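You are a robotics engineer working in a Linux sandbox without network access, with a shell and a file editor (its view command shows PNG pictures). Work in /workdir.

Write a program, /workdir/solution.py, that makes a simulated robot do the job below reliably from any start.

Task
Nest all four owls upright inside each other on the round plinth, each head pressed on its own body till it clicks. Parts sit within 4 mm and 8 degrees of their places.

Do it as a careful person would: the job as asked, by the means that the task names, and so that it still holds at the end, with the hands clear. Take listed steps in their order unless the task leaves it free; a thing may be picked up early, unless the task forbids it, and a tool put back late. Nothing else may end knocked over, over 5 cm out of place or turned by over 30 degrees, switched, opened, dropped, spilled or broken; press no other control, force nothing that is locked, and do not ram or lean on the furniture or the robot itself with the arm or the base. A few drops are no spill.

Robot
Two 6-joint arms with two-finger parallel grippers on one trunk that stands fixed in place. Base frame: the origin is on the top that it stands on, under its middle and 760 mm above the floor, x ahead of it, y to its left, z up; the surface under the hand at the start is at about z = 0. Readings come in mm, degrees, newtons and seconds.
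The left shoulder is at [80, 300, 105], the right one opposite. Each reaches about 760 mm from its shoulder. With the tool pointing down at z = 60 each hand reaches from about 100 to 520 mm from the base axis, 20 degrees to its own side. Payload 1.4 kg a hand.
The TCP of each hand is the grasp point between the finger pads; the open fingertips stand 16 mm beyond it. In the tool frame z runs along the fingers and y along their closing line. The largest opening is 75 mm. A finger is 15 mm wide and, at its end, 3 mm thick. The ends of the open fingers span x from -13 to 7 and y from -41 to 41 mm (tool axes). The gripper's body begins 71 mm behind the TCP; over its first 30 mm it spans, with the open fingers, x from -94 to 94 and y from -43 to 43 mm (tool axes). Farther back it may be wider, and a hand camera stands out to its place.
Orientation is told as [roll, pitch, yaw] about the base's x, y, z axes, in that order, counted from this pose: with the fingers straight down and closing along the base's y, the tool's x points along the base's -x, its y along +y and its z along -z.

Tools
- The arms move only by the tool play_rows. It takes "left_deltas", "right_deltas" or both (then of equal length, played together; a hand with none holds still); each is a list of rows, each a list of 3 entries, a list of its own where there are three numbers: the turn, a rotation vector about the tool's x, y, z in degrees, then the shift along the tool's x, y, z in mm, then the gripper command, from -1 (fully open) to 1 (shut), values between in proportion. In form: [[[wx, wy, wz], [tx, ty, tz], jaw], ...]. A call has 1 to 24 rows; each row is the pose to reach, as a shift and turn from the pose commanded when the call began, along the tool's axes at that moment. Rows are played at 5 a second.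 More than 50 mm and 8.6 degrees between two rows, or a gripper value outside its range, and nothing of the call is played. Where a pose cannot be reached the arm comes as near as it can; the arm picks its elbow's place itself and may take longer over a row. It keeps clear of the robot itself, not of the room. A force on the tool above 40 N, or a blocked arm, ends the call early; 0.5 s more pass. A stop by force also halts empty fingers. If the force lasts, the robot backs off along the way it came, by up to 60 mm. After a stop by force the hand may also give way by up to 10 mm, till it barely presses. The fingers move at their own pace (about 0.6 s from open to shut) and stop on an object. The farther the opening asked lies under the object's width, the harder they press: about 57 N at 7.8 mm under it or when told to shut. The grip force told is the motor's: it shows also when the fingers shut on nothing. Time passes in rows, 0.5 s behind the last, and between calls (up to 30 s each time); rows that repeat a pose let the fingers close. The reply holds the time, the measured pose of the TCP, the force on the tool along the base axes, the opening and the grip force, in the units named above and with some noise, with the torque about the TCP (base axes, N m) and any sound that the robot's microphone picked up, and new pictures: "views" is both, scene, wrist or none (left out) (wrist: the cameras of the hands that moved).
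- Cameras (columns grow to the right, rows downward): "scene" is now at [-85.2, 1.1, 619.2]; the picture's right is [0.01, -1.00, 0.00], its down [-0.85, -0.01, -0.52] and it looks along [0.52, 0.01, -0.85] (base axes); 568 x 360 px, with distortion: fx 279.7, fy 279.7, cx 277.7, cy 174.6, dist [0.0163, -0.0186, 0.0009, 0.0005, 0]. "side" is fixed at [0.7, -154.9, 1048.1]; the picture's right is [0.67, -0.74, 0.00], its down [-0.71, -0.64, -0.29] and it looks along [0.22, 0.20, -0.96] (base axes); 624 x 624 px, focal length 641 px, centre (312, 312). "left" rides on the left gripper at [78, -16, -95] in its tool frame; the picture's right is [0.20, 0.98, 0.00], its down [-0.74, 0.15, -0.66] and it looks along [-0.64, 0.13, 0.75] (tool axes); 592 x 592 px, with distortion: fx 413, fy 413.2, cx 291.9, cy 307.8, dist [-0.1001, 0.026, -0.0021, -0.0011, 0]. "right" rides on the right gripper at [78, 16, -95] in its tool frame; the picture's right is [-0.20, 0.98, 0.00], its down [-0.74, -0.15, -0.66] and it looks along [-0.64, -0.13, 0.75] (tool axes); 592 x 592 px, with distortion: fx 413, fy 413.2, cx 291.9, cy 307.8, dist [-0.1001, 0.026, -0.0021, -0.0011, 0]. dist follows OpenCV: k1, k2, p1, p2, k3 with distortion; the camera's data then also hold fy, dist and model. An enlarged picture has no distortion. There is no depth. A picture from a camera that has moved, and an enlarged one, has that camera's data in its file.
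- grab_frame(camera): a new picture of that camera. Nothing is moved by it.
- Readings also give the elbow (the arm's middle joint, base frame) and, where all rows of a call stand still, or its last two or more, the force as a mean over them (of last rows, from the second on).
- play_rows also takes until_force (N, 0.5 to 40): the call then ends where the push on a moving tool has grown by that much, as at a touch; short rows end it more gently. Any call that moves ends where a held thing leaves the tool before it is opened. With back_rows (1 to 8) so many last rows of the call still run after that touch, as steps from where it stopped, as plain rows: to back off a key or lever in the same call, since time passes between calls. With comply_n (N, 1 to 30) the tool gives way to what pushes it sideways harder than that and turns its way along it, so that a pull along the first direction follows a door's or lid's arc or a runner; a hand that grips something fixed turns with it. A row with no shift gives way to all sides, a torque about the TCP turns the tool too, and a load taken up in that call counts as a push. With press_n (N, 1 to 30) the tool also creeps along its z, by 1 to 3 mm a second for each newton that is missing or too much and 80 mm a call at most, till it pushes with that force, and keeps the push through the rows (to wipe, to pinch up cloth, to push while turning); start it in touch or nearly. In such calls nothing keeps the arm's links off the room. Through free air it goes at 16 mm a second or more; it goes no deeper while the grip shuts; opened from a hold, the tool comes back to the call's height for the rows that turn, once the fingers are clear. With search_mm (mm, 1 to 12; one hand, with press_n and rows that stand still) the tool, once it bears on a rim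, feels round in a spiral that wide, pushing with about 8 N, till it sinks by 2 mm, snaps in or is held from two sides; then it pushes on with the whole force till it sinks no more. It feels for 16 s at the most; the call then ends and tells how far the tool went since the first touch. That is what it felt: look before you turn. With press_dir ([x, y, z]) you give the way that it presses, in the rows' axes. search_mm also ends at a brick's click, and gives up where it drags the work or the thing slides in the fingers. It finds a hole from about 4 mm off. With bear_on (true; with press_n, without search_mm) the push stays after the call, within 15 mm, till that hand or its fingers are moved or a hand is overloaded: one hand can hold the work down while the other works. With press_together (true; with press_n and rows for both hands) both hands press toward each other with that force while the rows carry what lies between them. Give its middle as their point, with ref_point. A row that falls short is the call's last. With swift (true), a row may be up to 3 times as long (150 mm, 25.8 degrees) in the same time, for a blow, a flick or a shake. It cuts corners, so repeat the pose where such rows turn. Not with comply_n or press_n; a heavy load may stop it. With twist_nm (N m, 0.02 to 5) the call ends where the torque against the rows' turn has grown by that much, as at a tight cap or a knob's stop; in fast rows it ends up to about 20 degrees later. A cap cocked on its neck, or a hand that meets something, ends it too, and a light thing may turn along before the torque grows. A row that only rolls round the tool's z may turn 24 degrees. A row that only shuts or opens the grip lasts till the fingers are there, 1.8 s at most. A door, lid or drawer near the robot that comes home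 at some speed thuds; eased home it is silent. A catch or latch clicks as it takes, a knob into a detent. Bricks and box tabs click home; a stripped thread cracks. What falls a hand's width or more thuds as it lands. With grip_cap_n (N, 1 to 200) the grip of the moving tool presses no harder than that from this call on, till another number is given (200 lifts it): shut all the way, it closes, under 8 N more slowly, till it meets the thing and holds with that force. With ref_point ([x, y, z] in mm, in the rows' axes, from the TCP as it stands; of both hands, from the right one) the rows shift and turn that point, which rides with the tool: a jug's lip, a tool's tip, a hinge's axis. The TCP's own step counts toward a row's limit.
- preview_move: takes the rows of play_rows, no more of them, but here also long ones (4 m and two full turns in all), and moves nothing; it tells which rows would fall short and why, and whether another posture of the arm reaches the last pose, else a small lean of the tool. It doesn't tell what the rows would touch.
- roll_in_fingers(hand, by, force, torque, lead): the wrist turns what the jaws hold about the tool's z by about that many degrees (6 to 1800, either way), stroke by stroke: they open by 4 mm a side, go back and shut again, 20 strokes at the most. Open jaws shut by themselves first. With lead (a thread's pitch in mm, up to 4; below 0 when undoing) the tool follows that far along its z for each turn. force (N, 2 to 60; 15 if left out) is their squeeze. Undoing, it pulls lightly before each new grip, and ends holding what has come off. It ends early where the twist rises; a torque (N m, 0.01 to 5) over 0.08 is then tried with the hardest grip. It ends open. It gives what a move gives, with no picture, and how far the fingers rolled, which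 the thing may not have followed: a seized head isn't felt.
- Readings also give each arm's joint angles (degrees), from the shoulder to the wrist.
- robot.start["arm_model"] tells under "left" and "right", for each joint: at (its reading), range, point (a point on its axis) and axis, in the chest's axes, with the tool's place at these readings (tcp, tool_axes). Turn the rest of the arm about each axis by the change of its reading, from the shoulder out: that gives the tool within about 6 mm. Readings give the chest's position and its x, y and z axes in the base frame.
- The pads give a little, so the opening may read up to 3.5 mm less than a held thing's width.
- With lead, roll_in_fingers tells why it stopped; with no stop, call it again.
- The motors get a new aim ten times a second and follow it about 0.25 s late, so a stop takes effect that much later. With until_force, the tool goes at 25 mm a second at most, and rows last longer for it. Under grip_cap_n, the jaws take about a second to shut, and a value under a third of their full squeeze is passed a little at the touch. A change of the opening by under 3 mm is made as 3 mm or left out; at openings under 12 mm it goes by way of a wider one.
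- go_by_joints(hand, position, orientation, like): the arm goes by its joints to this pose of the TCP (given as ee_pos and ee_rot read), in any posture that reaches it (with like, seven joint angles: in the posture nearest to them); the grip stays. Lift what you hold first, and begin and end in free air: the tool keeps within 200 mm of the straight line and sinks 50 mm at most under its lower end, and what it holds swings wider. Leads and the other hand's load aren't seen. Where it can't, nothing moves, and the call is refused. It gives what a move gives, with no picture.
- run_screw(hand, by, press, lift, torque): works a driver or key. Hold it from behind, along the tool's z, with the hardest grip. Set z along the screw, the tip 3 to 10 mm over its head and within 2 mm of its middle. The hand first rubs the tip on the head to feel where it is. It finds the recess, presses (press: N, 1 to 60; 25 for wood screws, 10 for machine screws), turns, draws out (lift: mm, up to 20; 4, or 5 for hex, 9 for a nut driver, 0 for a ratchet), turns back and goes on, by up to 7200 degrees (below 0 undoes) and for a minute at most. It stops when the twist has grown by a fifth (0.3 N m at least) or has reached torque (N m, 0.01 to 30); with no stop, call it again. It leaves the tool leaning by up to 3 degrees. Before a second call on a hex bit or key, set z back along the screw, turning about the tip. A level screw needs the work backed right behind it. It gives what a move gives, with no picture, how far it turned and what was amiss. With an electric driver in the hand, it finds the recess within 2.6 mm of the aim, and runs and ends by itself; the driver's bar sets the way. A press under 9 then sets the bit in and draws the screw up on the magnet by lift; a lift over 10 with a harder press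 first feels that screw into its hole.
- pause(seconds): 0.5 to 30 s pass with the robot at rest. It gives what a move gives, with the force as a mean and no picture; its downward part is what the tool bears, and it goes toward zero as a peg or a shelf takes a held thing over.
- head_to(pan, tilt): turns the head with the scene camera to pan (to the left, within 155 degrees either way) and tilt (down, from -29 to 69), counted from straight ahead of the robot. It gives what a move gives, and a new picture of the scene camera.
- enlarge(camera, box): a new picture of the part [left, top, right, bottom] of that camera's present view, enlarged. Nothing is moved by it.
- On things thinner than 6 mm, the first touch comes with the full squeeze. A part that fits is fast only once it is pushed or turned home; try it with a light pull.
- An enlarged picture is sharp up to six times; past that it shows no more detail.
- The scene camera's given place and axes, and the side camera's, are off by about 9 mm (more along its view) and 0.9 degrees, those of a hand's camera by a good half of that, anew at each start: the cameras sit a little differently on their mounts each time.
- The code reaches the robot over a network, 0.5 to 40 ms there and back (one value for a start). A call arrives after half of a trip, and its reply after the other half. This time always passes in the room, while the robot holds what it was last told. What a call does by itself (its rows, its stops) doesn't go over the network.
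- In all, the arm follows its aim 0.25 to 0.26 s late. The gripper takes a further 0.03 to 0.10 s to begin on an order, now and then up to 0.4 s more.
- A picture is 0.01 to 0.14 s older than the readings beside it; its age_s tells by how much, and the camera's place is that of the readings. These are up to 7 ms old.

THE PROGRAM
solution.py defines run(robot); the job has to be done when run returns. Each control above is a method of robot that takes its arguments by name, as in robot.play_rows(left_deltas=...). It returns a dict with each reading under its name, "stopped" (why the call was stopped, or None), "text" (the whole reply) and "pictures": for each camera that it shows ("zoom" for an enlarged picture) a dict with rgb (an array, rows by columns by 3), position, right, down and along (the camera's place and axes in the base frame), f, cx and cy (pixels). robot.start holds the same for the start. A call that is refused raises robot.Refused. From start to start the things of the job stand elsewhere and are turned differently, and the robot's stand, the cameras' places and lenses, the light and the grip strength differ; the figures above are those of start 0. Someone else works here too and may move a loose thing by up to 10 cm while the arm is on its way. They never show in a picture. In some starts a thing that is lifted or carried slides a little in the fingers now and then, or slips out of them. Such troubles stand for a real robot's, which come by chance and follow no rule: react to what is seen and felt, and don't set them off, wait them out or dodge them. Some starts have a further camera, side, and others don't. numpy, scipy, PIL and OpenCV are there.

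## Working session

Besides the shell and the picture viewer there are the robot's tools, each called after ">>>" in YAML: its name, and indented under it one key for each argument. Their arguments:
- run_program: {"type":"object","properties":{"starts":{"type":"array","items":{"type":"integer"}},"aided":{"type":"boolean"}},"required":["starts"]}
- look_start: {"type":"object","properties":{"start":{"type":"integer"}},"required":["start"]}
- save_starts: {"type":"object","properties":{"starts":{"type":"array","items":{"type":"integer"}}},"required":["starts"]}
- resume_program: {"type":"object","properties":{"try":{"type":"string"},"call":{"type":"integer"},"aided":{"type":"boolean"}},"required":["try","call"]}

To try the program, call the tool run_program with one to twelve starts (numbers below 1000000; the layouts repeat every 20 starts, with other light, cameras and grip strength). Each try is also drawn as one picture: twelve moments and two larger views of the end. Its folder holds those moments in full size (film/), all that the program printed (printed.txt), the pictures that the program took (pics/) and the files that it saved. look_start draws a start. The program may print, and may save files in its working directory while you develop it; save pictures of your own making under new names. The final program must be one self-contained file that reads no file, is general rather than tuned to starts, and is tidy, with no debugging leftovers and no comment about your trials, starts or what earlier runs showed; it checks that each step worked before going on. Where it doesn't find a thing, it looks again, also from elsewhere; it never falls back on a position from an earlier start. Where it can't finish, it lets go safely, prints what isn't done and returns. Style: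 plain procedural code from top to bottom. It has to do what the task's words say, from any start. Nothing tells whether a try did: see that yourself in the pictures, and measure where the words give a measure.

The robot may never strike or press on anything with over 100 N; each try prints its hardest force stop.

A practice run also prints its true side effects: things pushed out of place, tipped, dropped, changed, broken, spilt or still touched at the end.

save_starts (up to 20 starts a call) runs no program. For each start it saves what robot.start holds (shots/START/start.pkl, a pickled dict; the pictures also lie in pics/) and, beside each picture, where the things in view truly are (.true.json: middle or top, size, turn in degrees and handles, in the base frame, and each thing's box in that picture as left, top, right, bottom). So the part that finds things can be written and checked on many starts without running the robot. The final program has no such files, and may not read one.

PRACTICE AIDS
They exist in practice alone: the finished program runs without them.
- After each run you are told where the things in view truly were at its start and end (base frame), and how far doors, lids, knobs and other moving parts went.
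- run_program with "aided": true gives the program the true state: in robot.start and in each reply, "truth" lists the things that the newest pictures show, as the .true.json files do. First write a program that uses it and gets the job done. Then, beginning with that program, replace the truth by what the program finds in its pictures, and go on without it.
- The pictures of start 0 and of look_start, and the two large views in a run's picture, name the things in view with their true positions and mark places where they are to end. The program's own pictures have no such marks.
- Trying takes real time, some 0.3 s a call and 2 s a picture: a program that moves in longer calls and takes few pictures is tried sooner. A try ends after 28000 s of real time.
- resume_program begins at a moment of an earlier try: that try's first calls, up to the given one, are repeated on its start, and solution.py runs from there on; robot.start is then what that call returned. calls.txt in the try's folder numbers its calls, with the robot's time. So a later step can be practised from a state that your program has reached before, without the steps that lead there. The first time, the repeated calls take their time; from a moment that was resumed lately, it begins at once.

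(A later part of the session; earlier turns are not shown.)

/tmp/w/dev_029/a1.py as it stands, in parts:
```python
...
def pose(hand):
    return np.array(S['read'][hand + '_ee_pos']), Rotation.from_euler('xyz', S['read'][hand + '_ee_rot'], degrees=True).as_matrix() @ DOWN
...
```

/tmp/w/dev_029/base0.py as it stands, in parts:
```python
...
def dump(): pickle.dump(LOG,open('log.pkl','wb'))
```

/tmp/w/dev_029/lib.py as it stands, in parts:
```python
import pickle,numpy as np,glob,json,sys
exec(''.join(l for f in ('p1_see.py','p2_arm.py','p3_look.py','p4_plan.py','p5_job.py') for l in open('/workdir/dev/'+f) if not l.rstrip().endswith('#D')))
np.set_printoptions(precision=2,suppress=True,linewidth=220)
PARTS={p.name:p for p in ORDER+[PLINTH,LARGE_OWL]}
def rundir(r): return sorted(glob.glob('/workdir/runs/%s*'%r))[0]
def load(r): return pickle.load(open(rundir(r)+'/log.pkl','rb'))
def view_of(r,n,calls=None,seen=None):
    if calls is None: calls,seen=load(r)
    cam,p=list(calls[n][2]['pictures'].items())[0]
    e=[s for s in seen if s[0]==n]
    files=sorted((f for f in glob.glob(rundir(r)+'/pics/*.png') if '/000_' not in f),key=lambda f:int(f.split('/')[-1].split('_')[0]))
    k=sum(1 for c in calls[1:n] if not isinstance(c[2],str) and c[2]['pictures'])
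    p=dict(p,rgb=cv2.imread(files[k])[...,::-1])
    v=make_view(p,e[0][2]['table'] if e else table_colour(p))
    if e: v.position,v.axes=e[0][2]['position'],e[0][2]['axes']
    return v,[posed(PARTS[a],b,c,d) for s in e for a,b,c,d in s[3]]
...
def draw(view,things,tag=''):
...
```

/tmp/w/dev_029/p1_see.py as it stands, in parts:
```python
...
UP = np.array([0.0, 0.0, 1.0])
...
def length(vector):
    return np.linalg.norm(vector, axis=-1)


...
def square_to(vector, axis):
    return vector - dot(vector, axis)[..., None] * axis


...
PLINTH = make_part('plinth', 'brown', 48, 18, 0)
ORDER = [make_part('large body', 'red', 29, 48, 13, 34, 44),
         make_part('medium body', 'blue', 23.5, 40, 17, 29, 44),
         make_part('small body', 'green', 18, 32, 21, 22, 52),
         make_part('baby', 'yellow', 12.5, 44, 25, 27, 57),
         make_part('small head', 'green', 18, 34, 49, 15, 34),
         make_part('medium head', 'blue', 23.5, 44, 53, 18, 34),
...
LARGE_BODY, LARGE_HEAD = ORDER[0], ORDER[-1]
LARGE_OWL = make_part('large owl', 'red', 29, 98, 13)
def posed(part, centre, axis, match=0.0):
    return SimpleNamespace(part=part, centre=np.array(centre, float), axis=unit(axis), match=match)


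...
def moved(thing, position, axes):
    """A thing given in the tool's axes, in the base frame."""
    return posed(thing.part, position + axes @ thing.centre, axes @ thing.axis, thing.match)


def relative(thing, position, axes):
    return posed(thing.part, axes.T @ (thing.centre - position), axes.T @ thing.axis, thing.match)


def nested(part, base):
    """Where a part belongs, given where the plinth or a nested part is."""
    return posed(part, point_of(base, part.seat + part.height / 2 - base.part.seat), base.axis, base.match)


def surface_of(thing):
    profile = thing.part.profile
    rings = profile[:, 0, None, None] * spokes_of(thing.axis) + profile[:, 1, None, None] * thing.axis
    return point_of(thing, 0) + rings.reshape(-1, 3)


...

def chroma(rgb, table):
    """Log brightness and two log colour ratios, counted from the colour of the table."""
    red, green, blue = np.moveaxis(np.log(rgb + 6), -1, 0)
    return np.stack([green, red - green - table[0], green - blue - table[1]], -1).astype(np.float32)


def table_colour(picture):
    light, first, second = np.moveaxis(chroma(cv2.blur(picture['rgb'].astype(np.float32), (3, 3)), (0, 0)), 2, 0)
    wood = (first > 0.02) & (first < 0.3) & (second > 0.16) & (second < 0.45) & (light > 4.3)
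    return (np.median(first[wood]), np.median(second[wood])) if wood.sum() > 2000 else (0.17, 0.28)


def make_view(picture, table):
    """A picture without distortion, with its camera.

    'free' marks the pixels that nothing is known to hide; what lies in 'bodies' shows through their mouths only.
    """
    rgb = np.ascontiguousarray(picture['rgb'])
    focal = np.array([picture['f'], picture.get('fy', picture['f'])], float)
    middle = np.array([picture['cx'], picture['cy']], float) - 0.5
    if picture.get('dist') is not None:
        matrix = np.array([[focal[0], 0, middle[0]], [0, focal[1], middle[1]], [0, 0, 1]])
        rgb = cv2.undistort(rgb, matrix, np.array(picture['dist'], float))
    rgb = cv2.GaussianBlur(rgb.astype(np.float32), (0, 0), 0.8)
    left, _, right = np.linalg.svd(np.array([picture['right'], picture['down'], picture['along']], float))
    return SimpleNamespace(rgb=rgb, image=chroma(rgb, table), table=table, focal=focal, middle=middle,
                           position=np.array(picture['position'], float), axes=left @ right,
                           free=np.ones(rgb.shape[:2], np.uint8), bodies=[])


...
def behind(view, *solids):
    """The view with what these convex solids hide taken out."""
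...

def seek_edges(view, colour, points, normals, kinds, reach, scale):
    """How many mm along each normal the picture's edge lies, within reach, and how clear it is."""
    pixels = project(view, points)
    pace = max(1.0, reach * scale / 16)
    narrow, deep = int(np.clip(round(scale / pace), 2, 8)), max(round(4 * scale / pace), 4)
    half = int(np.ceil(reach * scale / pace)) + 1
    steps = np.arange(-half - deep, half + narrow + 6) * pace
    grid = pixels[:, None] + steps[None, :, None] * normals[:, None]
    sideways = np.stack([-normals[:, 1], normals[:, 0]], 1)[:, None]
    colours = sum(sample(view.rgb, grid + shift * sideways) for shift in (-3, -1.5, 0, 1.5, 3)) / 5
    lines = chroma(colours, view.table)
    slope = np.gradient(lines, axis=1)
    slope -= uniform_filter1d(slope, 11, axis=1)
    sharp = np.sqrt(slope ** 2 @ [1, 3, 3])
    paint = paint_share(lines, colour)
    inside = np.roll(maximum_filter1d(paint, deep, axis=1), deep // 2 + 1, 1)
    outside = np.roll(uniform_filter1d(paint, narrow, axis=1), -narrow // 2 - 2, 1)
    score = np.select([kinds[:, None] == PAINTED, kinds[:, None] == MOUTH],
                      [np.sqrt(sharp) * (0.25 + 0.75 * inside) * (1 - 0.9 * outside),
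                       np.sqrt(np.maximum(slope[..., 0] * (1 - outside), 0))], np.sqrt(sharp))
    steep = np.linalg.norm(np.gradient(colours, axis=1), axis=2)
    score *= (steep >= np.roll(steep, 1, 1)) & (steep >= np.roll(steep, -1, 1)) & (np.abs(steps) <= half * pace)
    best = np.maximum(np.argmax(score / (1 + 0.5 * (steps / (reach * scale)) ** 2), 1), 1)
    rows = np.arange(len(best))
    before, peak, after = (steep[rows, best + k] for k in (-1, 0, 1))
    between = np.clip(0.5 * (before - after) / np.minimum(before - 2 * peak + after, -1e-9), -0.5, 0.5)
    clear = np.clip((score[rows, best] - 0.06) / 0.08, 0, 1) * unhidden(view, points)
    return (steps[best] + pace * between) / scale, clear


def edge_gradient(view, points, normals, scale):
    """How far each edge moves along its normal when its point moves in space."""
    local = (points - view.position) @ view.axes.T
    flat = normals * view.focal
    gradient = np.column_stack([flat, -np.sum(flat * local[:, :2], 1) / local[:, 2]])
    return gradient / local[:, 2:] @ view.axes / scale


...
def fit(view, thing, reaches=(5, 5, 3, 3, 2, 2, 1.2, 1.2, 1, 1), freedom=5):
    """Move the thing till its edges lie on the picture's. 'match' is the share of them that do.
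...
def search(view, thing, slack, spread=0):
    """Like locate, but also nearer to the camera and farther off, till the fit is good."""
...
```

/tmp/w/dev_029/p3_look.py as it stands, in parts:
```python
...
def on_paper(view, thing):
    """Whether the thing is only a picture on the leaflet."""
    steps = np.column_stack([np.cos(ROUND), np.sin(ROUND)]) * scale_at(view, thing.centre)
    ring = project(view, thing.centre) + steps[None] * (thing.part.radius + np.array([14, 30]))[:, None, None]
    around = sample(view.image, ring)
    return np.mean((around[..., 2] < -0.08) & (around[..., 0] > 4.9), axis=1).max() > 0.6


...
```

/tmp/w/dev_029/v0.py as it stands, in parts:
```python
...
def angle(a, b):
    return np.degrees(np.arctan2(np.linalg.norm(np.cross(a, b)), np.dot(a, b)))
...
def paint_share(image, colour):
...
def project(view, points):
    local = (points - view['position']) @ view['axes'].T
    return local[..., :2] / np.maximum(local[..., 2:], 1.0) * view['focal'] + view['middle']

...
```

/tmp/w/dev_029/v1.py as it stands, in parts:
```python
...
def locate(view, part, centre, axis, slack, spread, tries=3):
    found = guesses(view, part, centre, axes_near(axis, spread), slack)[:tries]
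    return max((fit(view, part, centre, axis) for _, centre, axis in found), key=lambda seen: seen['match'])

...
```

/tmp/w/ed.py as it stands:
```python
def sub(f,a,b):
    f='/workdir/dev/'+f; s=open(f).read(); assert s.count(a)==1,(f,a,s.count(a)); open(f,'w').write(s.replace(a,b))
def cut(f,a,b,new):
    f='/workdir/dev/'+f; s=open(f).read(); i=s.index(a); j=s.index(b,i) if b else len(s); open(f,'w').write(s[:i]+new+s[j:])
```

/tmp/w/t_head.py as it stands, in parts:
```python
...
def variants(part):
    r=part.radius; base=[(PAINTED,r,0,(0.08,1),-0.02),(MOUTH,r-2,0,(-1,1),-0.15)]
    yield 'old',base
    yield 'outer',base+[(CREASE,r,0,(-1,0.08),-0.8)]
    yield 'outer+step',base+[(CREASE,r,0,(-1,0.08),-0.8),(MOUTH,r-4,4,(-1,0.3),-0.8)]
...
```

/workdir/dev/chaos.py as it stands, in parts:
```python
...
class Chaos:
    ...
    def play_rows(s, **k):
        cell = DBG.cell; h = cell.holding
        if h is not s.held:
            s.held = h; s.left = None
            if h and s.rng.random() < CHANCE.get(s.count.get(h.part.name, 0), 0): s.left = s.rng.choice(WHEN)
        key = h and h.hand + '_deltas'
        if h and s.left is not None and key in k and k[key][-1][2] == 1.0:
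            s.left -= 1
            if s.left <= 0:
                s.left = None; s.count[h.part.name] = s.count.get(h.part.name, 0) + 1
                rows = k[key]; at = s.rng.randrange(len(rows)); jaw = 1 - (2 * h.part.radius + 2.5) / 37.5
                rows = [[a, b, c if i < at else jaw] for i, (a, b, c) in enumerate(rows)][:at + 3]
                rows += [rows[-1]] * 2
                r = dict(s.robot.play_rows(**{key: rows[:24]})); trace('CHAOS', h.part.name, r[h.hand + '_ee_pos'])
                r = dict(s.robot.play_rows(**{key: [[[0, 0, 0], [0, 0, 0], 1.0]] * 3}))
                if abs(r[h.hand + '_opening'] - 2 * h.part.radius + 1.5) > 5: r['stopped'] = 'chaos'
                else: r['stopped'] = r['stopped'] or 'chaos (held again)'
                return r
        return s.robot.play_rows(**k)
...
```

View /tmp/w/m.png

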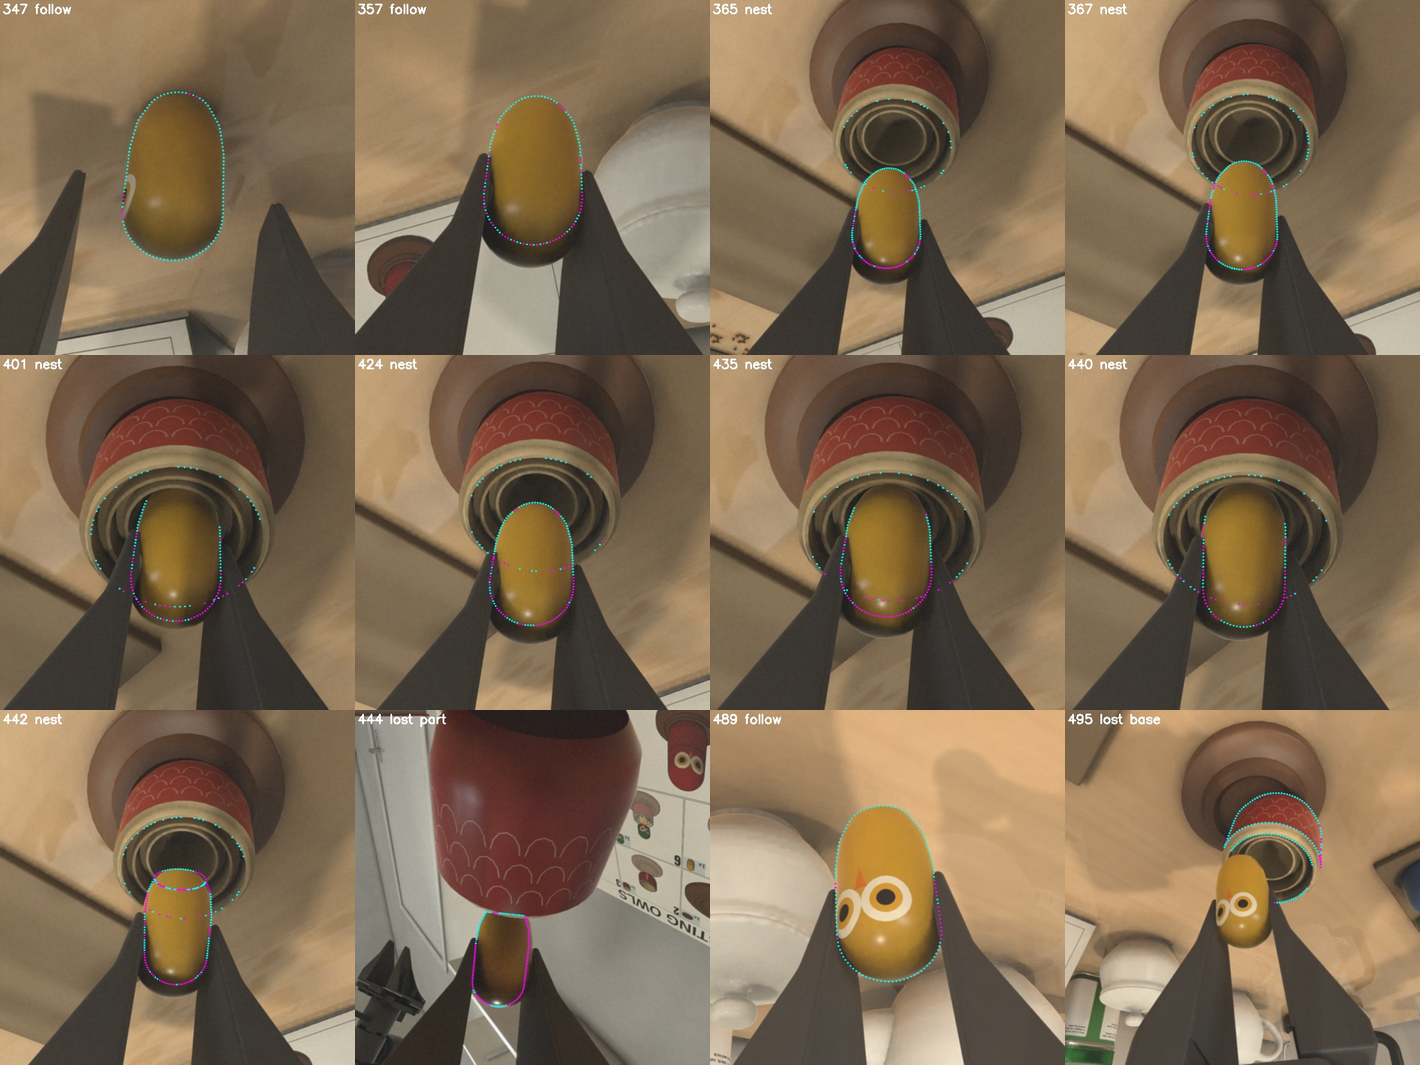

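```bash
cd /workdir/dev; cat > /tmp/w/e1.py <<'E'
exec(open('/workdir/dev/lib.py').read())
r='029_start23'; calls,seen=load(r)
def pose_at(n,h):
    while isinstance(calls[n][2],str) or h+'_ee_pos' not in calls[n][2]: n-=1
    return pose(SimpleNamespace(read=calls[n][2]),h)
v,t=view_of(r,347,calls,seen); held=relative(t[0],*pose_at(354,'left')); print(held.centre,held.axis)
ims=[]
for n in (357,365,401,424,435):
    v,t=view_of(r,n,calls,seen); c=moved(held,*pose_at(n,'left'))
    out=[fit(v,c,(1,),0),fit(v,c,(2,2,1.2,1.2,1,1)),fit(v,c),locate(v,c,15,30)]
    for o in out:
        h=relative(o,*pose_at(n,'left')); print(n,h.centre,h.axis,'%.2f'%o.match)
    ims+= [draw(v,[out[1]],str(n)), np.uint8(255*paint_share(v.image,'yellow'))[...,None].repeat(3,2)]
    if n==357:
        p=project(v,c.centre).astype(int); print(np.c_[v.rgb[p[1]:p[1]+200:10,p[0]],v.image[p[1]:p[1]+200:10,p[0]]])
cv2.imwrite('/tmp/w/m.png',cv2.resize(np.vstack([np.hstack([cv2.resize(i,(592,592)) for i in ims[k::2]]) for k in (0,1)])[...,::-1],None,fx=0.5,fy=0.5))
E
python /tmp/w/e1.py
```

```text
[ 2.23 -0.21 15.17] [-0.3  -0.01 -0.95]
357 [ 2.23 -0.21 15.17] [-0.3  -0.01 -0.95] 0.20
357 [-1.22  0.72 18.51] [-0.32 -0.01 -0.95] 0.52
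357 [-2.52  1.91 24.49] [-0.19  0.   -0.98] 0.58
357 [ 0.15  0.87 21.95] [-0.08 -0.03 -1.  ] 0.62
[[137.01 104.13  41.37   4.7    0.08   0.55]
 [136.12 103.06  40.53   4.69   0.09   0.56]
 [136.   103.82  41.93   4.7    0.08   0.54]
 [127.77  97.3   38.66   4.64   0.08   0.54]
 [131.5  101.48  44.45   4.68   0.07   0.46]
 [130.2  100.93  47.47   4.67   0.06   0.4 ]
 [122.35  94.58  45.68   4.61   0.06   0.37]
 [116.09  89.84  45.71   4.56   0.06   0.32]
 [100.2   78.93  40.02   4.44   0.04   0.32]
 [ 92.06  73.83  37.77   4.38   0.03   0.31]
 [ 85.02  66.91  35.75   4.29   0.04   0.26]
 [ 74.62  59.75  33.73   4.19   0.02   0.21]
 [ 65.09  52.41  34.79   4.07   0.02   0.07]
 [ 57.69  48.8   35.87   4.    -0.03  -0.02]
 [ 61.39  54.98  44.87   4.11  -0.08  -0.11]
 [174.05 167.51 150.71   5.16  -0.14  -0.19]
 [174.9  168.49 153.42   5.16  -0.14  -0.2 ]
 [171.19 165.73 150.65   5.15  -0.15  -0.2 ]
 [173.18 167.13 151.81   5.15  -0.14  -0.2 ]
 [174.79 168.45 152.99   5.16  -0.14  -0.2 ]]
365 [ 2.23 -0.21 15.17] [-0.3  -0.01 -0.95] 0.29
365 [ 1.33  0.11 16.52] [-0.2  -0.02 -0.98] 0.55
365 [ 1.16  0.43 19.94] [-0.09 -0.04 -0.99] 0.68
365 [ 1.42  0.37 20.11] [-0.07 -0.05 -1.  ] 0.71
401 [ 2.23 -0.21 15.17] [-0.3  -0.01 -0.95] 0.32
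401 [ 1.69 -0.08 13.96] [-0.29 -0.02 -0.96] 0.55
401 [ 1.7  -0.23 12.73] [-0.12 -0.04 -0.99] 0.53
401 [-6.93  2.84 23.13] [-0.41 -0.04 -0.91] 0.46
424 [ 2.23 -0.21 15.17] [-0.3  -0.01 -0.95] 0.28
424 [ 2.48  0.21 15.26] [-0.16 -0.01 -0.99] 0.59
424 [ 2.58  0.15 18.91] [-0.03 -0.06 -1.  ] 0.63
424 [ 2.98 -0.06 18.74] [-0.02 -0.08 -1.  ] 0.65
435 [ 2.23 -0.21 15.17] [-0.3  -0.01 -0.95] 0.31
435 [ 1.67  0.15 15.45] [-0.24 -0.01 -0.97] 0.62
435 [ 0.78  0.34 14.98] [-0.33  0.   -0.94] 0.69
435 [ 1.08  0.57 18.47] [-0.18 -0.02 -0.98] 0.64
```

View /tmp/w/m.png

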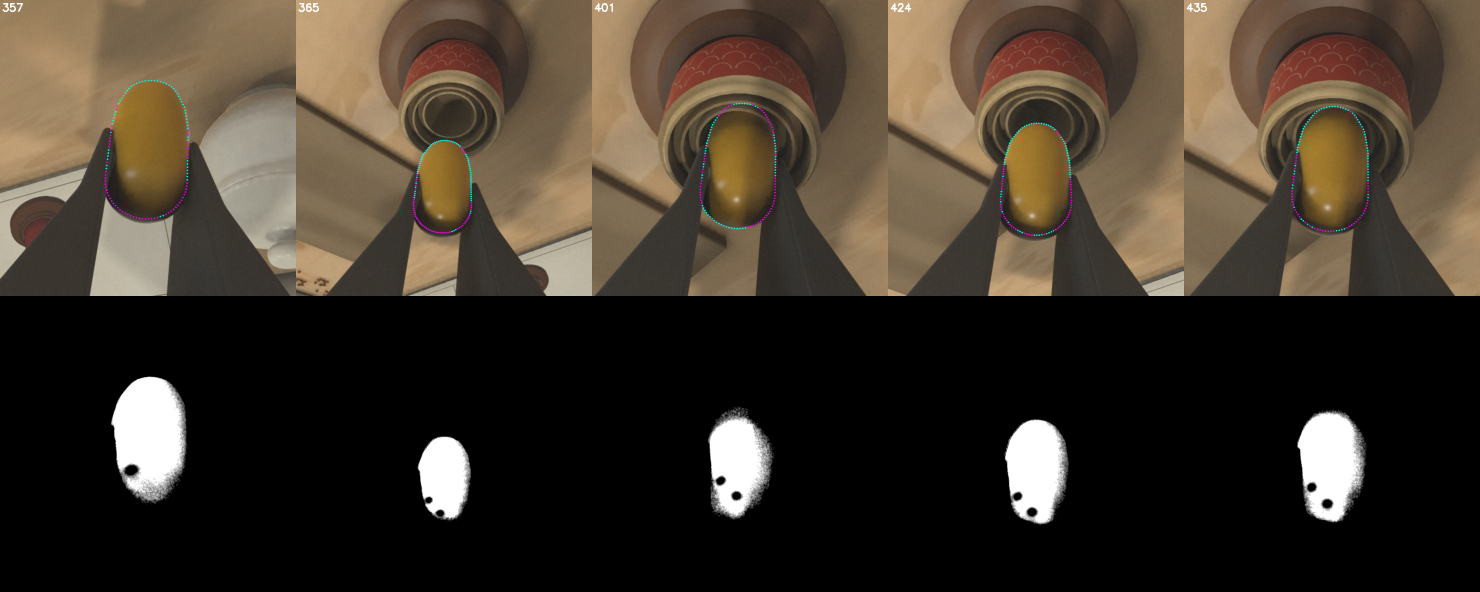

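```bash
cd /workdir/dev; cat /tmp/w/ed.py; echo ---; cat /tmp/w/t_spot.py; echo ---; cat /tmp/w/t_cmp.py; ls -d ../runs/02[4-9]* | tr '\n' ' '
```

```text
def sub(f,a,b):
    f='/workdir/dev/'+f; s=open(f).read(); assert s.count(a)==1,(f,a,s.count(a)); open(f,'w').write(s.replace(a,b))
def cut(f,a,b,new):
    f='/workdir/dev/'+f; s=open(f).read(); i=s.index(a); j=s.index(b,i) if b else len(s); open(f,'w').write(s[:i]+new+s[j:])
---
import sys,os,time
src=sys.argv[1]
exec(open('/workdir/dev/lib.py').read().replace("'/workdir/dev/'",repr(src+'/')))
out={}
for d in sorted(glob.glob('/workdir/runs/02[1-4]_*')):
    r=os.path.basename(d)
    try: calls,seen=pickle.load(open(d+'/log.pkl','rb'))
    except Exception as e: continue
    files=sorted((f for f in glob.glob(d+'/pics/*.png') if '/000_' not in f),key=lambda f:int(f.split('/')[-1].split('_')[0]))
    idx=np.cumsum([0]+[int(not isinstance(c[2],str) and bool(c[2]['pictures'])) for c in calls[1:]])
    done=set()
    for n,tag,cam,ts in seen:
        if not tag.startswith('spot') or ts[0][0]=='plinth' or calls[n][1].get('camera')!='scene': continue
        name,c,a,m=ts[0]; part=PARTS[name]
        p=dict(list(calls[n][2]['pictures'].values())[0],rgb=cv2.imread(files[idx[n-1]])[...,::-1])
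        v=make_view(p,cam['table']); v.position,v.axes=cam['position'],cam['axes']
        point=at_level(v,ray(v,np.array(v.free.shape[::-1])/2),25)
        truth=[(t['name'].replace('owl ','').replace(' owl',''),t) for t in calls[n][2].get('truth',[]) if 'owl' in t['name'] and 'board' not in t['name']]
        near=[(k,t) for k,t in truth if length(np.array(t['centre'][:2])-point[:2])<45 and k in PARTS and PARTS[k].colour==part.colour]
        k,t=near[0] if near else ('none',{'tilt':0,'centre':point})
        key=(name,k,tuple(np.round(np.array(t['centre'])/15)))
        if key in done or k=='none' and m<0.45: continue
        done.add(key)
        if k==name and t['tilt']<3 and m>0.8 and angle(a,v.position-c)>22 and len(done)%3: continue
        s=recognise(v,part,point,25)
        rival=next((o for o in ORDER if o.colour==part.colour and o.kind=='head'!=part.kind),None)
        out[r,n]=(name,k,t['tilt'],angle(s.axis,UP),merit(s),merit(recognise(v,rival,point,25)) if rival else 0)
pickle.dump(out,open(sys.argv[2],'wb')); print(len(out))
---
import pickle,sys
a,b=(pickle.load(open(f,'rb')) for f in sys.argv[1:3])
for k in a:
    o,n=a[k],b[k]; right=o[0]==o[1]
    bad=lambda x:(abs(x[2]-x[3])>14 or x[4]<0.65 or x[4]-x[5]<0.15) if right else (x[4]>0.55 and x[4]-x[5]>0)
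    if bad(o) or bad(n) or abs(o[4]-n[4])>0.1: print(*k,o[0],'IS' if right else 'is '+o[1],'tilt',o[2],'| old %.0f %.2f %.2f'%o[3:],'BAD'*bool(bad(o)),'| new %.0f %.2f %.2f'%n[3:],'BAD'*bool(bad(n)))
../runs/024_start1 ../runs/024_start18 ../runs/024_start19 ../runs/024_start2 ../runs/025_start10 ../runs/025_start3 ../runs/025_start5 ../runs/026_start10 ../runs/026_start3 ../runs/026_start5 ../runs/027_start2 ../runs/028_start2 ../runs/029_start21 ../runs/029_start22 ../runs/029_start23 ../runs/029_start24 ../runs/029_start25 ../runs/029_start28 ../runs/029_start30 ../runs/029_start37 ../runs/029_start38 ../runs/029_start39 
```

```bash
cd /workdir/dev; python - <<'E'
exec(open('/tmp/w/ed.py').read())
cut('p1_see.py','def chroma(','def make_view(','''def chroma(rgb, table):
    """Log brightness and two log colour ratios, counted from those of the table."""
    red, green, blue = np.moveaxis(np.log(rgb + 6), -1, 0)
    return (np.stack([green, red - green, green - blue], -1) - table).astype(np.float32)


def table_colour(picture):
    """The commonest colour, but for the grey of wall and robot, which lies a known step from that of wood."""
    pixels = chroma(cv2.blur(picture['rgb'].astype(np.float32), (5, 5)), 0).reshape(-1, 3)
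    steps, grey = np.arange(-0.8, 1.3, 0.01), np.array([14, 18])
    counts = cv2.GaussianBlur(np.histogram2d(pixels[:, 1], pixels[:, 2], [steps, steps])[0], (0, 0), 2)
    scores = counts + 0.5 * np.roll(counts, grey, (0, 1)) - 2 * np.roll(counts, -grey, (0, 1))
    ratios = steps[np.array(np.unravel_index(np.argmax(scores), scores.shape))]
    return np.median(pixels[length(pixels[:, 1:] - ratios) < 0.08], axis=0)


''')
sub('p3_look.py','(around[..., 0] > 4.9)','(around[..., 0] > -0.25)')
sub('lib.py',"v=make_view(p,e[0][2]['table'] if e else table_colour(p))","v=make_view(p,pad(e[0][2]['table']) if e else table_colour(p))")
sub('lib.py',"def rundir(","def pad(t): return np.array(t if len(t)==3 else [5.15,*t])\ndef rundir(")
E
sed -i "s/make_view(p,cam\['table'\])/make_view(p,pad(cam['table']))/" /tmp/w/t_spot.py
cat > /tmp/w/tc.py <<'E'
exec(open('/workdir/dev/lib.py').read())
def old(picture):
    light, first, second = np.moveaxis(chroma(cv2.blur(picture['rgb'].astype(np.float32), (3, 3)), 0), 2, 0)
    wood = (first > 0.02) & (first < 0.3) & (second > 0.16) & (second < 0.45) & (light > 4.3)
    return np.array((np.median(first[wood]), np.median(second[wood])) if wood.sum() > 2000 else (0.17, 0.28))
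al={}
for d in sorted(glob.glob('/workdir/shots/*'),key=lambda s:int(s.split('/')[-1])):
    s=pickle.load(open(d+'/start.pkl','rb'))
    for cam,p in s['pictures'].items():
        t=table_colour(p); o=old(p); al.setdefault(cam,[]).append([*t,*(t[1:]-o)])
        if length(t[1:]-o)>0.025 or abs(t[0]-5.1)>0.4: print(d.split('/')[-1],cam,o,t)
for cam,a in al.items(): print(cam,np.round(np.percentile(a,[0,10,50,90,100],axis=0).T,3).tolist())
E
python /tmp/w/tc.py
```

```text
37 scene [0.17 0.28] [ 5.15 -0.19  0.04]
104 scene [0.22 0.29] [5.14 0.24 0.32]
106 right [0.21 0.2 ] [4.98 0.32 0.35]
158 side [0.2  0.29] [5.05 0.21 0.32]
scene [[4.862, 4.998, 5.115, 5.256, 5.359], [-0.19, 0.141, 0.182, 0.225, 0.253], [0.044, 0.222, 0.274, 0.313, 0.331], [-0.36, -0.001, 0.001, 0.006, 0.02], [-0.236, -0.0, 0.002, 0.007, 0.028]]
right [[4.814, 4.949, 5.071, 5.213, 5.287], [0.09, 0.145, 0.193, 0.235, 0.319], [0.174, 0.235, 0.279, 0.325, 0.351], [-0.003, -0.0, 0.0, 0.001, 0.11], [-0.003, -0.0, 0.001, 0.002, 0.153]]
left [[4.787, 4.971, 5.118, 5.201, 5.289], [0.102, 0.137, 0.197, 0.241, 0.274], [0.182, 0.242, 0.278, 0.321, 0.359], [-0.001, -0.0, 0.0, 0.001, 0.014], [-0.003, -0.0, 0.0, 0.002, 0.007]]
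side [[4.895, 5.01, 5.115, 5.234, 5.306], [0.064, 0.138, 0.187, 0.218, 0.252], [0.185, 0.221, 0.262, 0.3, 0.325], [-0.005, -0.001, 0.002, 0.007, 0.017], [-0.015, -0.0, 0.003, 0.012, 0.031]]
```

```bash
cd /workdir/dev; sed -i 's/(around\[..., 0\] > -0.25)/(around[..., 0] > -0.22)/' p3_look.py
cat > /tmp/w/t_hand.py <<'E'
import sys,os,time
cv2_threads=1
exec(open('/workdir/dev/lib.py').read()); cv2.setNumThreads(1)
src=open('/workdir/dev/p1_see.py').read(); i=src.index('def seek_edges'); j=src.index('def edge_gradient'); base_src=src[i:j]
exec(open('/tmp/w/variants.py').read())
names=sys.argv[2:]; funcs={}
for nm in names:
    s=base_src
    for a,b in VAR[nm]: assert a in s,(nm,a); s=s.replace(a,b)
    exec(s); funcs[nm]=seek_edges
out={nm:{} for nm in names}
for d in sorted(glob.glob('/workdir/runs/029_*')+glob.glob('/workdir/runs/02[45]_*'))[int(sys.argv[1])::2]:
    r=os.path.basename(d); calls,seen=pickle.load(open(d+'/log.pkl','rb'))
    files=sorted((f for f in glob.glob(d+'/pics/*.png') if '/000_' not in f),key=lambda f:int(f.split('/')[-1].split('_')[0]))
    idx=np.cumsum([0]+[int(not isinstance(c[2],str) and bool(c[2]['pictures'])) for c in calls[1:]])
    for k,(n,tag,cam,ts) in enumerate(seen):
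        if tag not in ('follow','nest') or r=='029_start23' and n>436 or k%2 and not (r=='029_start23' and n>350): continue
        name,c,a,m=ts[0]; part=PARTS[name]; hand=calls[n][1]['camera']
        p=dict(list(calls[n][2]['pictures'].values())[0],rgb=cv2.imread(files[idx[n-1]])[...,::-1])
        v=make_view(p,pad(cam['table'])); v.position,v.axes=cam['position'],cam['axes']
        q=n
        while isinstance(calls[q][2],str) or hand+'_ee_pos' not in calls[q][2]: q-=1
        tool=pose(SimpleNamespace(read=calls[q][2]),hand); shut=calls[q][2][hand+'_opening']<2*part.radius+3
        if tag=='nest' and ts[1][0]=='large body' and part is not LARGE_HEAD: v.bodies=[posed(LARGE_BODY,*ts[1][1:])]
        rng=np.random.default_rng(n)
        starts=[posed(part,c+rng.normal(0,1.2,3),a+rng.normal(0,0.04,3)) for _ in range(2)]
        if r=='029_start23' and n>350: starts=[moved(posed(part,np.array([2.2,-0.2,15.2])+rng.normal(0,1,3),[-0.3,0,-0.95]),*tool) for _ in range(2)]
        for nm in names:
            seek_edges=funcs[nm]
            res=[relative(fit(v,s),*tool) for s in starts]
            out[nm][r,n]=(tag,name,shut,[(t.centre,t.axis,t.match) for t in res])
for nm in names: pickle.dump(out[nm],open('/tmp/w/h_%s_%s.pkl'%(nm,sys.argv[1]),'wb'))
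E
cat > /tmp/w/variants.py <<'E'
INS="    outside = np.roll("
VAR={'base':[],
'floor':[("sharp = np.sqrt(slope ** 2 @ [1, 3, 3])","sharp = np.sqrt(slope ** 2 @ [1, 3, 3])\n    sharp = np.maximum(sharp - np.median(sharp, axis=1, keepdims=True), 0)")],
'dark':[(INS,"    inside = np.maximum(inside, np.roll(np.clip((-0.5 - lines[..., 0]) / 0.8, 0, 0.5), narrow, 1))\n"+INS)],
'both':[("sharp = np.sqrt(slope ** 2 @ [1, 3, 3])","sharp = np.sqrt(slope ** 2 @ [1, 3, 3])\n    sharp = np.maximum(sharp - np.median(sharp, axis=1, keepdims=True), 0)"),(INS,"    inside = np.maximum(inside, np.roll(np.clip((-0.5 - lines[..., 0]) / 0.8, 0, 0.5), narrow, 1))\n"+INS)],
'rel':[("    score = np.select(","    sharp *= np.sqrt(sharp / (maximum_filter1d(sharp, 2 * deep + 1, axis=1) + 1e-9))\n    score = np.select(")],
}
E
cat > /tmp/w/t_hcmp.py <<'E'
import pickle,sys,numpy as np
np.set_printoptions(precision=2,suppress=True,linewidth=200)
ang=lambda a,b:np.degrees(np.arccos(np.clip(a@b,-1,1)))
for nm in sys.argv[1:]:
    d={**pickle.load(open('/tmp/w/h_%s_0.pkl'%nm,'rb')),**pickle.load(open('/tmp/w/h_%s_1.pkl'%nm,'rb'))}
    print('==',nm,len(d))
    for kind in ('body','baby','head'):
        rep=[];m=[];seq={};cur=None;last=None
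        for (r,n),(tag,name,shut,res) in sorted(d.items()):
            if kind not in name or r=='029_start23' and n>350: continue
            rep.append(ang(res[0][1],res[1][1])); m.append(min(res[0][2],res[1][2]))
            if not shut or last!=(r,name): cur=(r,n)
            last=(r,name)
            if shut: seq.setdefault(cur,[]).extend(res)
        dev=[ang(a,(lambda x:x/np.linalg.norm(x))(np.median([t[1] for t in s],0))) for s in seq.values() if len(s)>4 for c,a,_ in s]
        dc=[np.linalg.norm(c-np.median([t[0] for t in s],0)) for s in seq.values() if len(s)>4 for c,a,_ in s]
        P=lambda x,q=(50,90,98):np.percentile(x,q)
        print('  ',kind,len(m),'match',P(m,(2,10,50)),'repeat',P(rep),'tilt dev',P(dev),'centre dev',P(dc))
    x=[t for (r,n),v in sorted(d.items()) if r=='029_start23' and n>350 for t in v[3]]
    print('   23: z',P([t[0][2] for t in x],(0,20,50,80,100)),'lean',P([np.degrees(np.arcsin(-t[1][0])) for t in x],(0,20,50,80,100)),'m',P([t[2] for t in x],(10,50,90)))
E
time (OMP_NUM_THREADS=1 python /tmp/w/t_hand.py 0 base floor dark both rel & OMP_NUM_THREADS=1 python /tmp/w/t_hand.py 1 base floor dark both rel; wait); python /tmp/w/t_hcmp.py base floor dark both rel
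```

```text
== base 494
   body 183 match [0.69 0.78 0.85] repeat [0.   0.   0.91] tilt dev [0.13 0.39 5.83] centre dev [0.14 0.58 1.36]
   baby 56 match [0.62 0.71 0.83] repeat [0.01 0.66 4.93] tilt dev [0.99 4.64 6.76] centre dev [0.86 2.53 9.69]
   head 236 match [0.58 0.78 0.88] repeat [0.   0.06 5.01] tilt dev [0.38 1.31 4.55] centre dev [0.08 0.45 3.27]
   23: z [12.64 13.67 17.98 19.46 23.73] lean [ 1.25  5.   10.67 16.89 23.24] m [0.55 0.66 0.72]
== floor 494
   body 183 match [0.67 0.76 0.84] repeat [0.   0.   0.56] tilt dev [0.11 0.39 5.  ] centre dev [0.14 0.58 1.38]
   baby 56 match [0.6  0.67 0.81] repeat [0.01 0.32 2.05] tilt dev [0.99 4.47 5.42] centre dev [0.92 2.51 9.54]
   head 236 match [0.54 0.75 0.86] repeat [0.   0.03 3.1 ] tilt dev [0.34 1.25 6.97] centre dev [0.08 0.45 3.26]
   23: z [11.25 13.46 14.46 18.37 23.39] lean [ 1.1   7.82 15.37 17.91 23.03] m [0.5  0.56 0.69]
== dark 494
   body 183 match [0.7  0.8  0.87] repeat [0.   0.01 0.64] tilt dev [0.13 0.41 5.82] centre dev [0.13 0.6  1.12]
   baby 56 match [0.62 0.75 0.84] repeat [0.   0.18 3.53] tilt dev [0.89 4.08 6.11] centre dev [0.94 2.51 8.74]
   head 236 match [0.54 0.81 0.89] repeat [0.   0.04 5.34] tilt dev [0.35 1.31 7.33] centre dev [0.08 0.45 3.27]
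   23: z [13.3  13.7  13.96 14.8  24.29] lean [ 5.38 15.83 16.17 17.53 21.25] m [0.69 0.79 0.83]
== both 494
   body 183 match [0.67 0.78 0.85] repeat [0.   0.   0.98] tilt dev [0.12 0.41 5.81] centre dev [0.14 0.59 1.12]
   baby 56 match [0.58 0.74 0.82] repeat [0.   0.19 4.59] tilt dev [1.25 3.98 6.4 ] centre dev [0.88 2.29 7.62]
   head 236 match [0.55 0.79 0.88] repeat [0.   0.05 3.57] tilt dev [0.37 1.38 7.3 ] centre dev [0.08 0.46 3.26]
   23: z [13.16 13.4  13.57 13.94 23.44] lean [ 5.18 15.28 15.59 16.94 21.22] m [0.65 0.71 0.74]
== rel 494
   body 183 match [0.65 0.77 0.84] repeat [0.   0.01 2.02] tilt dev [0.12 0.39 5.01] centre dev [0.13 0.58 1.12]
   baby 56 match [0.61 0.67 0.82] repeat [0.   0.61 4.93] tilt dev [1.16 4.29 5.99] centre dev [0.87 2.49 9.64]
   head 236 match [0.49 0.78 0.87] repeat [0.   0.05 3.99] tilt dev [0.35 1.23 6.71] centre dev [0.08 0.45 3.26]
   23: z [11.86 13.52 15.69 19.51 22.53] lean [ 0.87  5.2  15.38 17.85 22.93] m [0.49 0.61 0.71]
real	2m23.842s
user	4m29.751s
sys	0m1.876s
```

```bash
cd /workdir/dev; rm -rf /tmp/w/dev_a; cp -r /workdir/dev /tmp/w/dev_a; python - <<'E'
exec(open('/tmp/w/ed.py').read())
sub('p1_see.py',"    outside = np.roll(","    inside = np.maximum(inside, np.roll(np.clip(-0.6 - 1.25 * lines[..., 0], 0, 0.5), narrow, 1))    # paint in deep shade\n    outside = np.roll(")
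E
sed -i "s#'/workdir/runs/02\[1-4\]_\*'#'/workdir/runs/02[1-49]_*'#" /tmp/w/t_spot.py
time (OMP_NUM_THREADS=1 python /tmp/w/t_spot.py /tmp/w/dev_a /tmp/w/sa.pkl & OMP_NUM_THREADS=1 python /tmp/w/t_spot.py /workdir/dev /tmp/w/sb.pkl; wait); python /tmp/w/t_cmp.py /tmp/w/sa.pkl /tmp/w/sb.pkl
python - <<'E'
import pickle,numpy as np
np.set_printoptions(precision=1,suppress=True,linewidth=200)
d={**pickle.load(open('/tmp/w/h_dark_0.pkl','rb')),**pickle.load(open('/tmp/w/h_dark_1.pkl','rb'))}
last=None
for (r,n),(tag,name,shut,res) in sorted(d.items()):
    if name=='baby' and shut:
        if r!=last: print(); print(r,end=' ')
        last=r; t=res[0]; print('%d:(%.0f,%.0f,%.0f° %.2f)'%(n,t[0][0],t[0][2],np.degrees(np.arcsin(-t[1][0])),t[2]),end=' ')
E
```

```text
173
173
021_start16 154 small body IS tilt 80 | old 80 0.77 0.75 BAD | new 80 0.77 0.75 BAD
022_start7 291 small head is none tilt 0 | old 2 0.93 0.00 BAD | new 2 0.93 0.00 BAD
022_start7 485 large head is none tilt 0 | old 3 0.83 0.00 BAD | new 3 0.83 0.00 BAD
023_start14 73 medium body IS tilt 18 | old 17 0.77 0.36  | new 17 0.87 0.41 
023_start17 263 small body is none tilt 0 | old 0 0.87 0.47 BAD | new 0 0.87 0.49 BAD
023_start17 442 small head IS tilt 160 | old 160 0.60 0.00 BAD | new 160 0.61 0.00 BAD
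023_start17 453 small head is none tilt 0 | old 167 0.79 0.00 BAD | new 167 0.80 0.00 BAD
024_start18 158 small body IS tilt 180 | old 177 0.50 0.70 BAD | new 177 0.50 0.70 BAD
024_start19 15 large body is none tilt 0 | old 1 0.85 0.51 BAD | new 1 0.85 0.50 BAD
024_start19 225 small body IS tilt 0 | old 85 0.28 0.37 BAD | new 85 0.28 0.37 BAD
024_start19 650 small head IS tilt 164 | old 159 0.53 0.00 BAD | new 4 0.59 0.00 BAD
029_start39 123 small body IS tilt 0 | old 173 0.24 0.34 BAD | new 96 0.26 0.35 BAD

024_start1 306:(2,18,11° 0.90) 314:(2,19,12° 0.88) 323:(3,17,10° 0.85) 331:(3,17,7° 0.72) 
024_start18 286:(0,14,16° 0.82) 
024_start19 341:(0,17,12° 0.82) 349:(0,17,11° 0.88) 356:(1,16,10° 0.88) 
024_start2 354:(1,16,11° 0.79) 359:(2,15,9° 0.77) 370:(0,17,15° 0.79) 
029_start21 216:(2,16,17° 0.86) 229:(2,16,16° 0.83) 235:(-4,21,11° 0.58) 
029_start22 199:(1,15,10° 0.80) 207:(-1,17,12° 0.83) 220:(1,15,9° 0.76) 224:(-7,23,13° 0.72) 
029_start23 264:(2,11,75° 0.92) 357:(0,15,19° 0.84) 363:(2,14,16° 0.81) 365:(1,14,17° 0.86) 367:(1,15,18° 0.79) 369:(1,15,18° 0.78) 371:(2,14,17° 0.81) 373:(2,14,16° 0.80) 384:(2,14,16° 0.83) 392:(2,13,15° 0.83) 396:(2,14,16° 0.78) 401:(2,14,17° 0.70) 403:(-5,24,21° 0.52) 405:(1,14,17° 0.83) 407:(2,14,16° 0.78) 409:(2,14,16° 0.73) 411:(2,14,16° 0.82) 418:(2,13,15° 0.79) 424:(2,14,16° 0.81) 435:(1,18,10° 0.64) 
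029_start24 214:(1,15,10° 0.85) 219:(2,15,9° 0.82) 227:(-4,20,10° 0.61) 
029_start25 196:(2,14,16° 0.83) 200:(1,16,19° 0.82) 214:(3,14,16° 0.80) 
029_start28 316:(2,15,14° 0.83) 324:(1,17,15° 0.73) 338:(3,14,12° 0.82) 349:(3,14,12° 0.82) 
029_start30 263:(1,15,18° 0.84) 271:(0,16,19° 0.86) 280:(2,14,16° 0.87) 
029_start38 244:(1,17,21° 0.82) 250:(2,16,20° 0.88) 260:(2,17,26° 0.82) 
029_start39 197:(1,16,11° 0.84) 205:(0,16,11° 0.92) 210:(1,15,10° 0.85) 220:(-4,20,7° 0.70) 
real	6m11.749s
user	12m4.859s
sys	0m1.879s
```

```bash
cd /workdir/dev; cat > /tmp/w/t_seat.py <<'E'
exec(open('/workdir/dev/lib.py').read()); cv2.setNumThreads(1)
import os
for d in sorted(glob.glob('/workdir/runs/029_*'))[int(sys.argv[1])::2]:
    r=os.path.basename(d); calls,seen=load(r); done=set(); row=[]
    for n,tag,cam,ts in seen:
        if not tag.startswith('inspect seated 1') or ts[0][0] in done: continue
        done.add(ts[0][0]); v,(t,base)=view_of(r,n,calls,seen)[0],[posed(PARTS[a],b,c,m) for a,b,c,m in ts]
        inn=ORDER[:ORDER.index(t.part)+1]; guess=posed(PLINTH,nested(PLINTH,base).centre+[6,-5,2],UP)
        outer=LARGE_OWL if LARGE_HEAD in inn else LARGE_BODY
        body=search(v,nested(outer,guess),35,30)
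        pl=search(behind(v,*(surface_of(nested(p,body)) for p in inn)),guess,35)
        off=body.centre-nested(outer,pl).centre
        row.append('%.2f %.2f l%.1f z%.1f t%.0f'%(body.match,pl.match,length(square_to(off,pl.axis)),off@pl.axis,angle(body.axis,pl.axis)))
    print(r[9:],' | '.join(row))
E
OMP_NUM_THREADS=1 python /tmp/w/t_seat.py 0 > /tmp/w/o0 & OMP_NUM_THREADS=1 python /tmp/w/t_seat.py 1 >/tmp/w/o1; wait; cat /tmp/w/o0 /tmp/w/o1; cat /tmp/w/x_res.py; cat /workdir/dev/chaos.py
```

```text
21 0.91 0.90 l0.4 z0.5 t0 | 0.98 0.92 l0.7 z0.4 t0 | 0.98 0.91 l0.7 z0.5 t0 | 0.98 0.93 l0.7 z0.5 t0 | 0.91 0.89 l0.9 z0.7 t0 | 0.79 0.91 l0.9 z0.9 t0 | 0.82 0.91 l0.9 z-0.4 t2
23 0.98 0.92 l1.4 z0.6 t0 | 0.99 0.92 l1.3 z0.4 t0 | 0.98 0.92 l1.3 z0.4 t0 | 0.97 0.72 l12.7 z5.6 t16
25 0.97 0.93 l0.7 z0.5 t0 | 0.95 0.94 l0.7 z0.4 t0 | 0.98 0.93 l1.0 z0.4 t0 | 0.97 0.93 l1.0 z0.3 t0 | 0.88 0.91 l1.0 z0.5 t0 | 0.77 0.90 l1.0 z0.8 t0 | 0.90 0.92 l0.5 z0.5 t1
30 0.98 0.93 l0.9 z0.4 t0 | 0.99 0.93 l0.8 z0.4 t0 | 0.99 0.95 l0.9 z0.5 t0 | 0.99 0.93 l0.8 z0.4 t0 | 0.92 0.97 l0.8 z0.6 t0 | 0.78 0.92 l0.7 z0.4 t0 | 0.89 0.90 l1.4 z0.6 t1
38 0.92 0.92 l0.4 z0.5 t0 | 0.97 0.90 l0.4 z0.4 t0 | 0.95 0.92 l0.4 z0.5 t0 | 0.95 0.91 l0.4 z0.5 t0 | 0.90 0.92 l0.6 z0.9 t0 | 0.79 0.92 l0.6 z1.0 t0 | 0.90 0.93 l0.5 z0.9 t1
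22 0.93 0.91 l0.9 z0.5 t0 | 0.98 0.89 l0.7 z0.4 t0 | 0.98 0.88 l0.8 z0.4 t0 | 0.98 0.89 l0.8 z0.4 t0 | 0.89 0.87 l0.8 z0.5 t0 | 0.80 0.88 l0.8 z0.5 t0 | 0.94 0.90 l0.6 z0.3 t1
24 0.95 0.92 l0.7 z0.6 t0 | 0.95 0.90 l0.5 z0.5 t0 | 0.96 0.90 l0.5 z0.5 t0 | 0.98 0.89 l0.5 z0.5 t0 | 0.89 0.90 l0.5 z0.6 t0 | 0.80 0.89 l0.5 z0.9 t0 | 0.94 0.89 l0.7 z0.8 t1
28 0.96 0.92 l0.3 z0.5 t0 | 0.97 0.94 l3.9 z3.0 t7 | 0.95 0.92 l3.3 z2.8 t7 | 0.96 0.92 l3.3 z2.8 t7 | 0.90 0.87 l1.8 z1.1 t2 | 0.74 0.90 l1.4 z1.2 t1 | 0.83 0.89 l1.7 z0.1 t1
37 
39 0.97 0.93 l0.6 z0.4 t0 | 0.98 0.90 l0.9 z0.5 t0 | 0.97 0.91 l0.6 z0.5 t0 | 0.97 0.91 l0.6 z0.4 t0 | 0.89 0.89 l0.6 z0.4 t0 | 0.78 0.89 l0.6 z0.7 t0 | 0.98 0.92 l1.3 z0.5 t2


def real_run(robot):
    pictures = {h: robot.grab_frame(camera=h)['pictures'][h] for h in SIDE}
    robot.start = dict(robot.pause(seconds=0.5), pictures=pictures)
    cell = begin(robot); cell.in_nest = ORDER[:DONE]
    for part in ORDER[DONE:]:
        if not nest_part(cell, part): break
        cell.in_nest.append(part)
    recover(cell)
    print([p.name for p in cell.in_nest])


# practice only: let the held part fall at random moments
import random
class Chaos:
    def __init__(s, robot): s.robot = robot; s.start = robot.start; s.Refused = robot.Refused; s.rng = random.Random(int(abs(robot.start['left_ee_pos'][0] * 1000 + robot.start['right_ee_pos'][1] * 10)) + SEED); s.left = None; s.count = {}; s.held = None
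    def __getattr__(s, name): return getattr(s.robot, name)
    def play_rows(s, **k):
        cell = DBG.cell; h = cell.holding
        if h is not s.held:
            s.held = h; s.left = None
            if h and s.rng.random() < CHANCE.get(s.count.get(h.part.name, 0), 0): s.left = s.rng.choice(WHEN)
        key = h and h.hand + '_deltas'
        if h and s.left is not None and key in k and k[key][-1][2] == 1.0:
            s.left -= 1
            if s.left <= 0:
                s.left = None; s.count[h.part.name] = s.count.get(h.part.name, 0) + 1
                rows = k[key]; at = s.rng.randrange(len(rows)); jaw = 1 - (2 * h.part.radius + 2.5) / 37.5
                rows = [[a, b, c if i < at else jaw] for i, (a, b, c) in enumerate(rows)][:at + 3]
                rows += [rows[-1]] * 2
                r = dict(s.robot.play_rows(**{key: rows[:24]})); trace('CHAOS', h.part.name, r[h.hand + '_ee_pos'])
                r = dict(s.robot.play_rows(**{key: [[[0, 0, 0], [0, 0, 0], 1.0]] * 3}))
                if abs(r[h.hand + '_opening'] - 2 * h.part.radius + 1.5) > 5: r['stopped'] = 'chaos'
                else: r['stopped'] = r['stopped'] or 'chaos (held again)'
                return r
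        return s.robot.play_rows(**k)
plain_begin, plain_run = begin, real_run
def begin(robot):
    DBG.cell = plain_begin(robot); return DBG.cell
def real_run(robot): plain_run(Chaos(robot))
```

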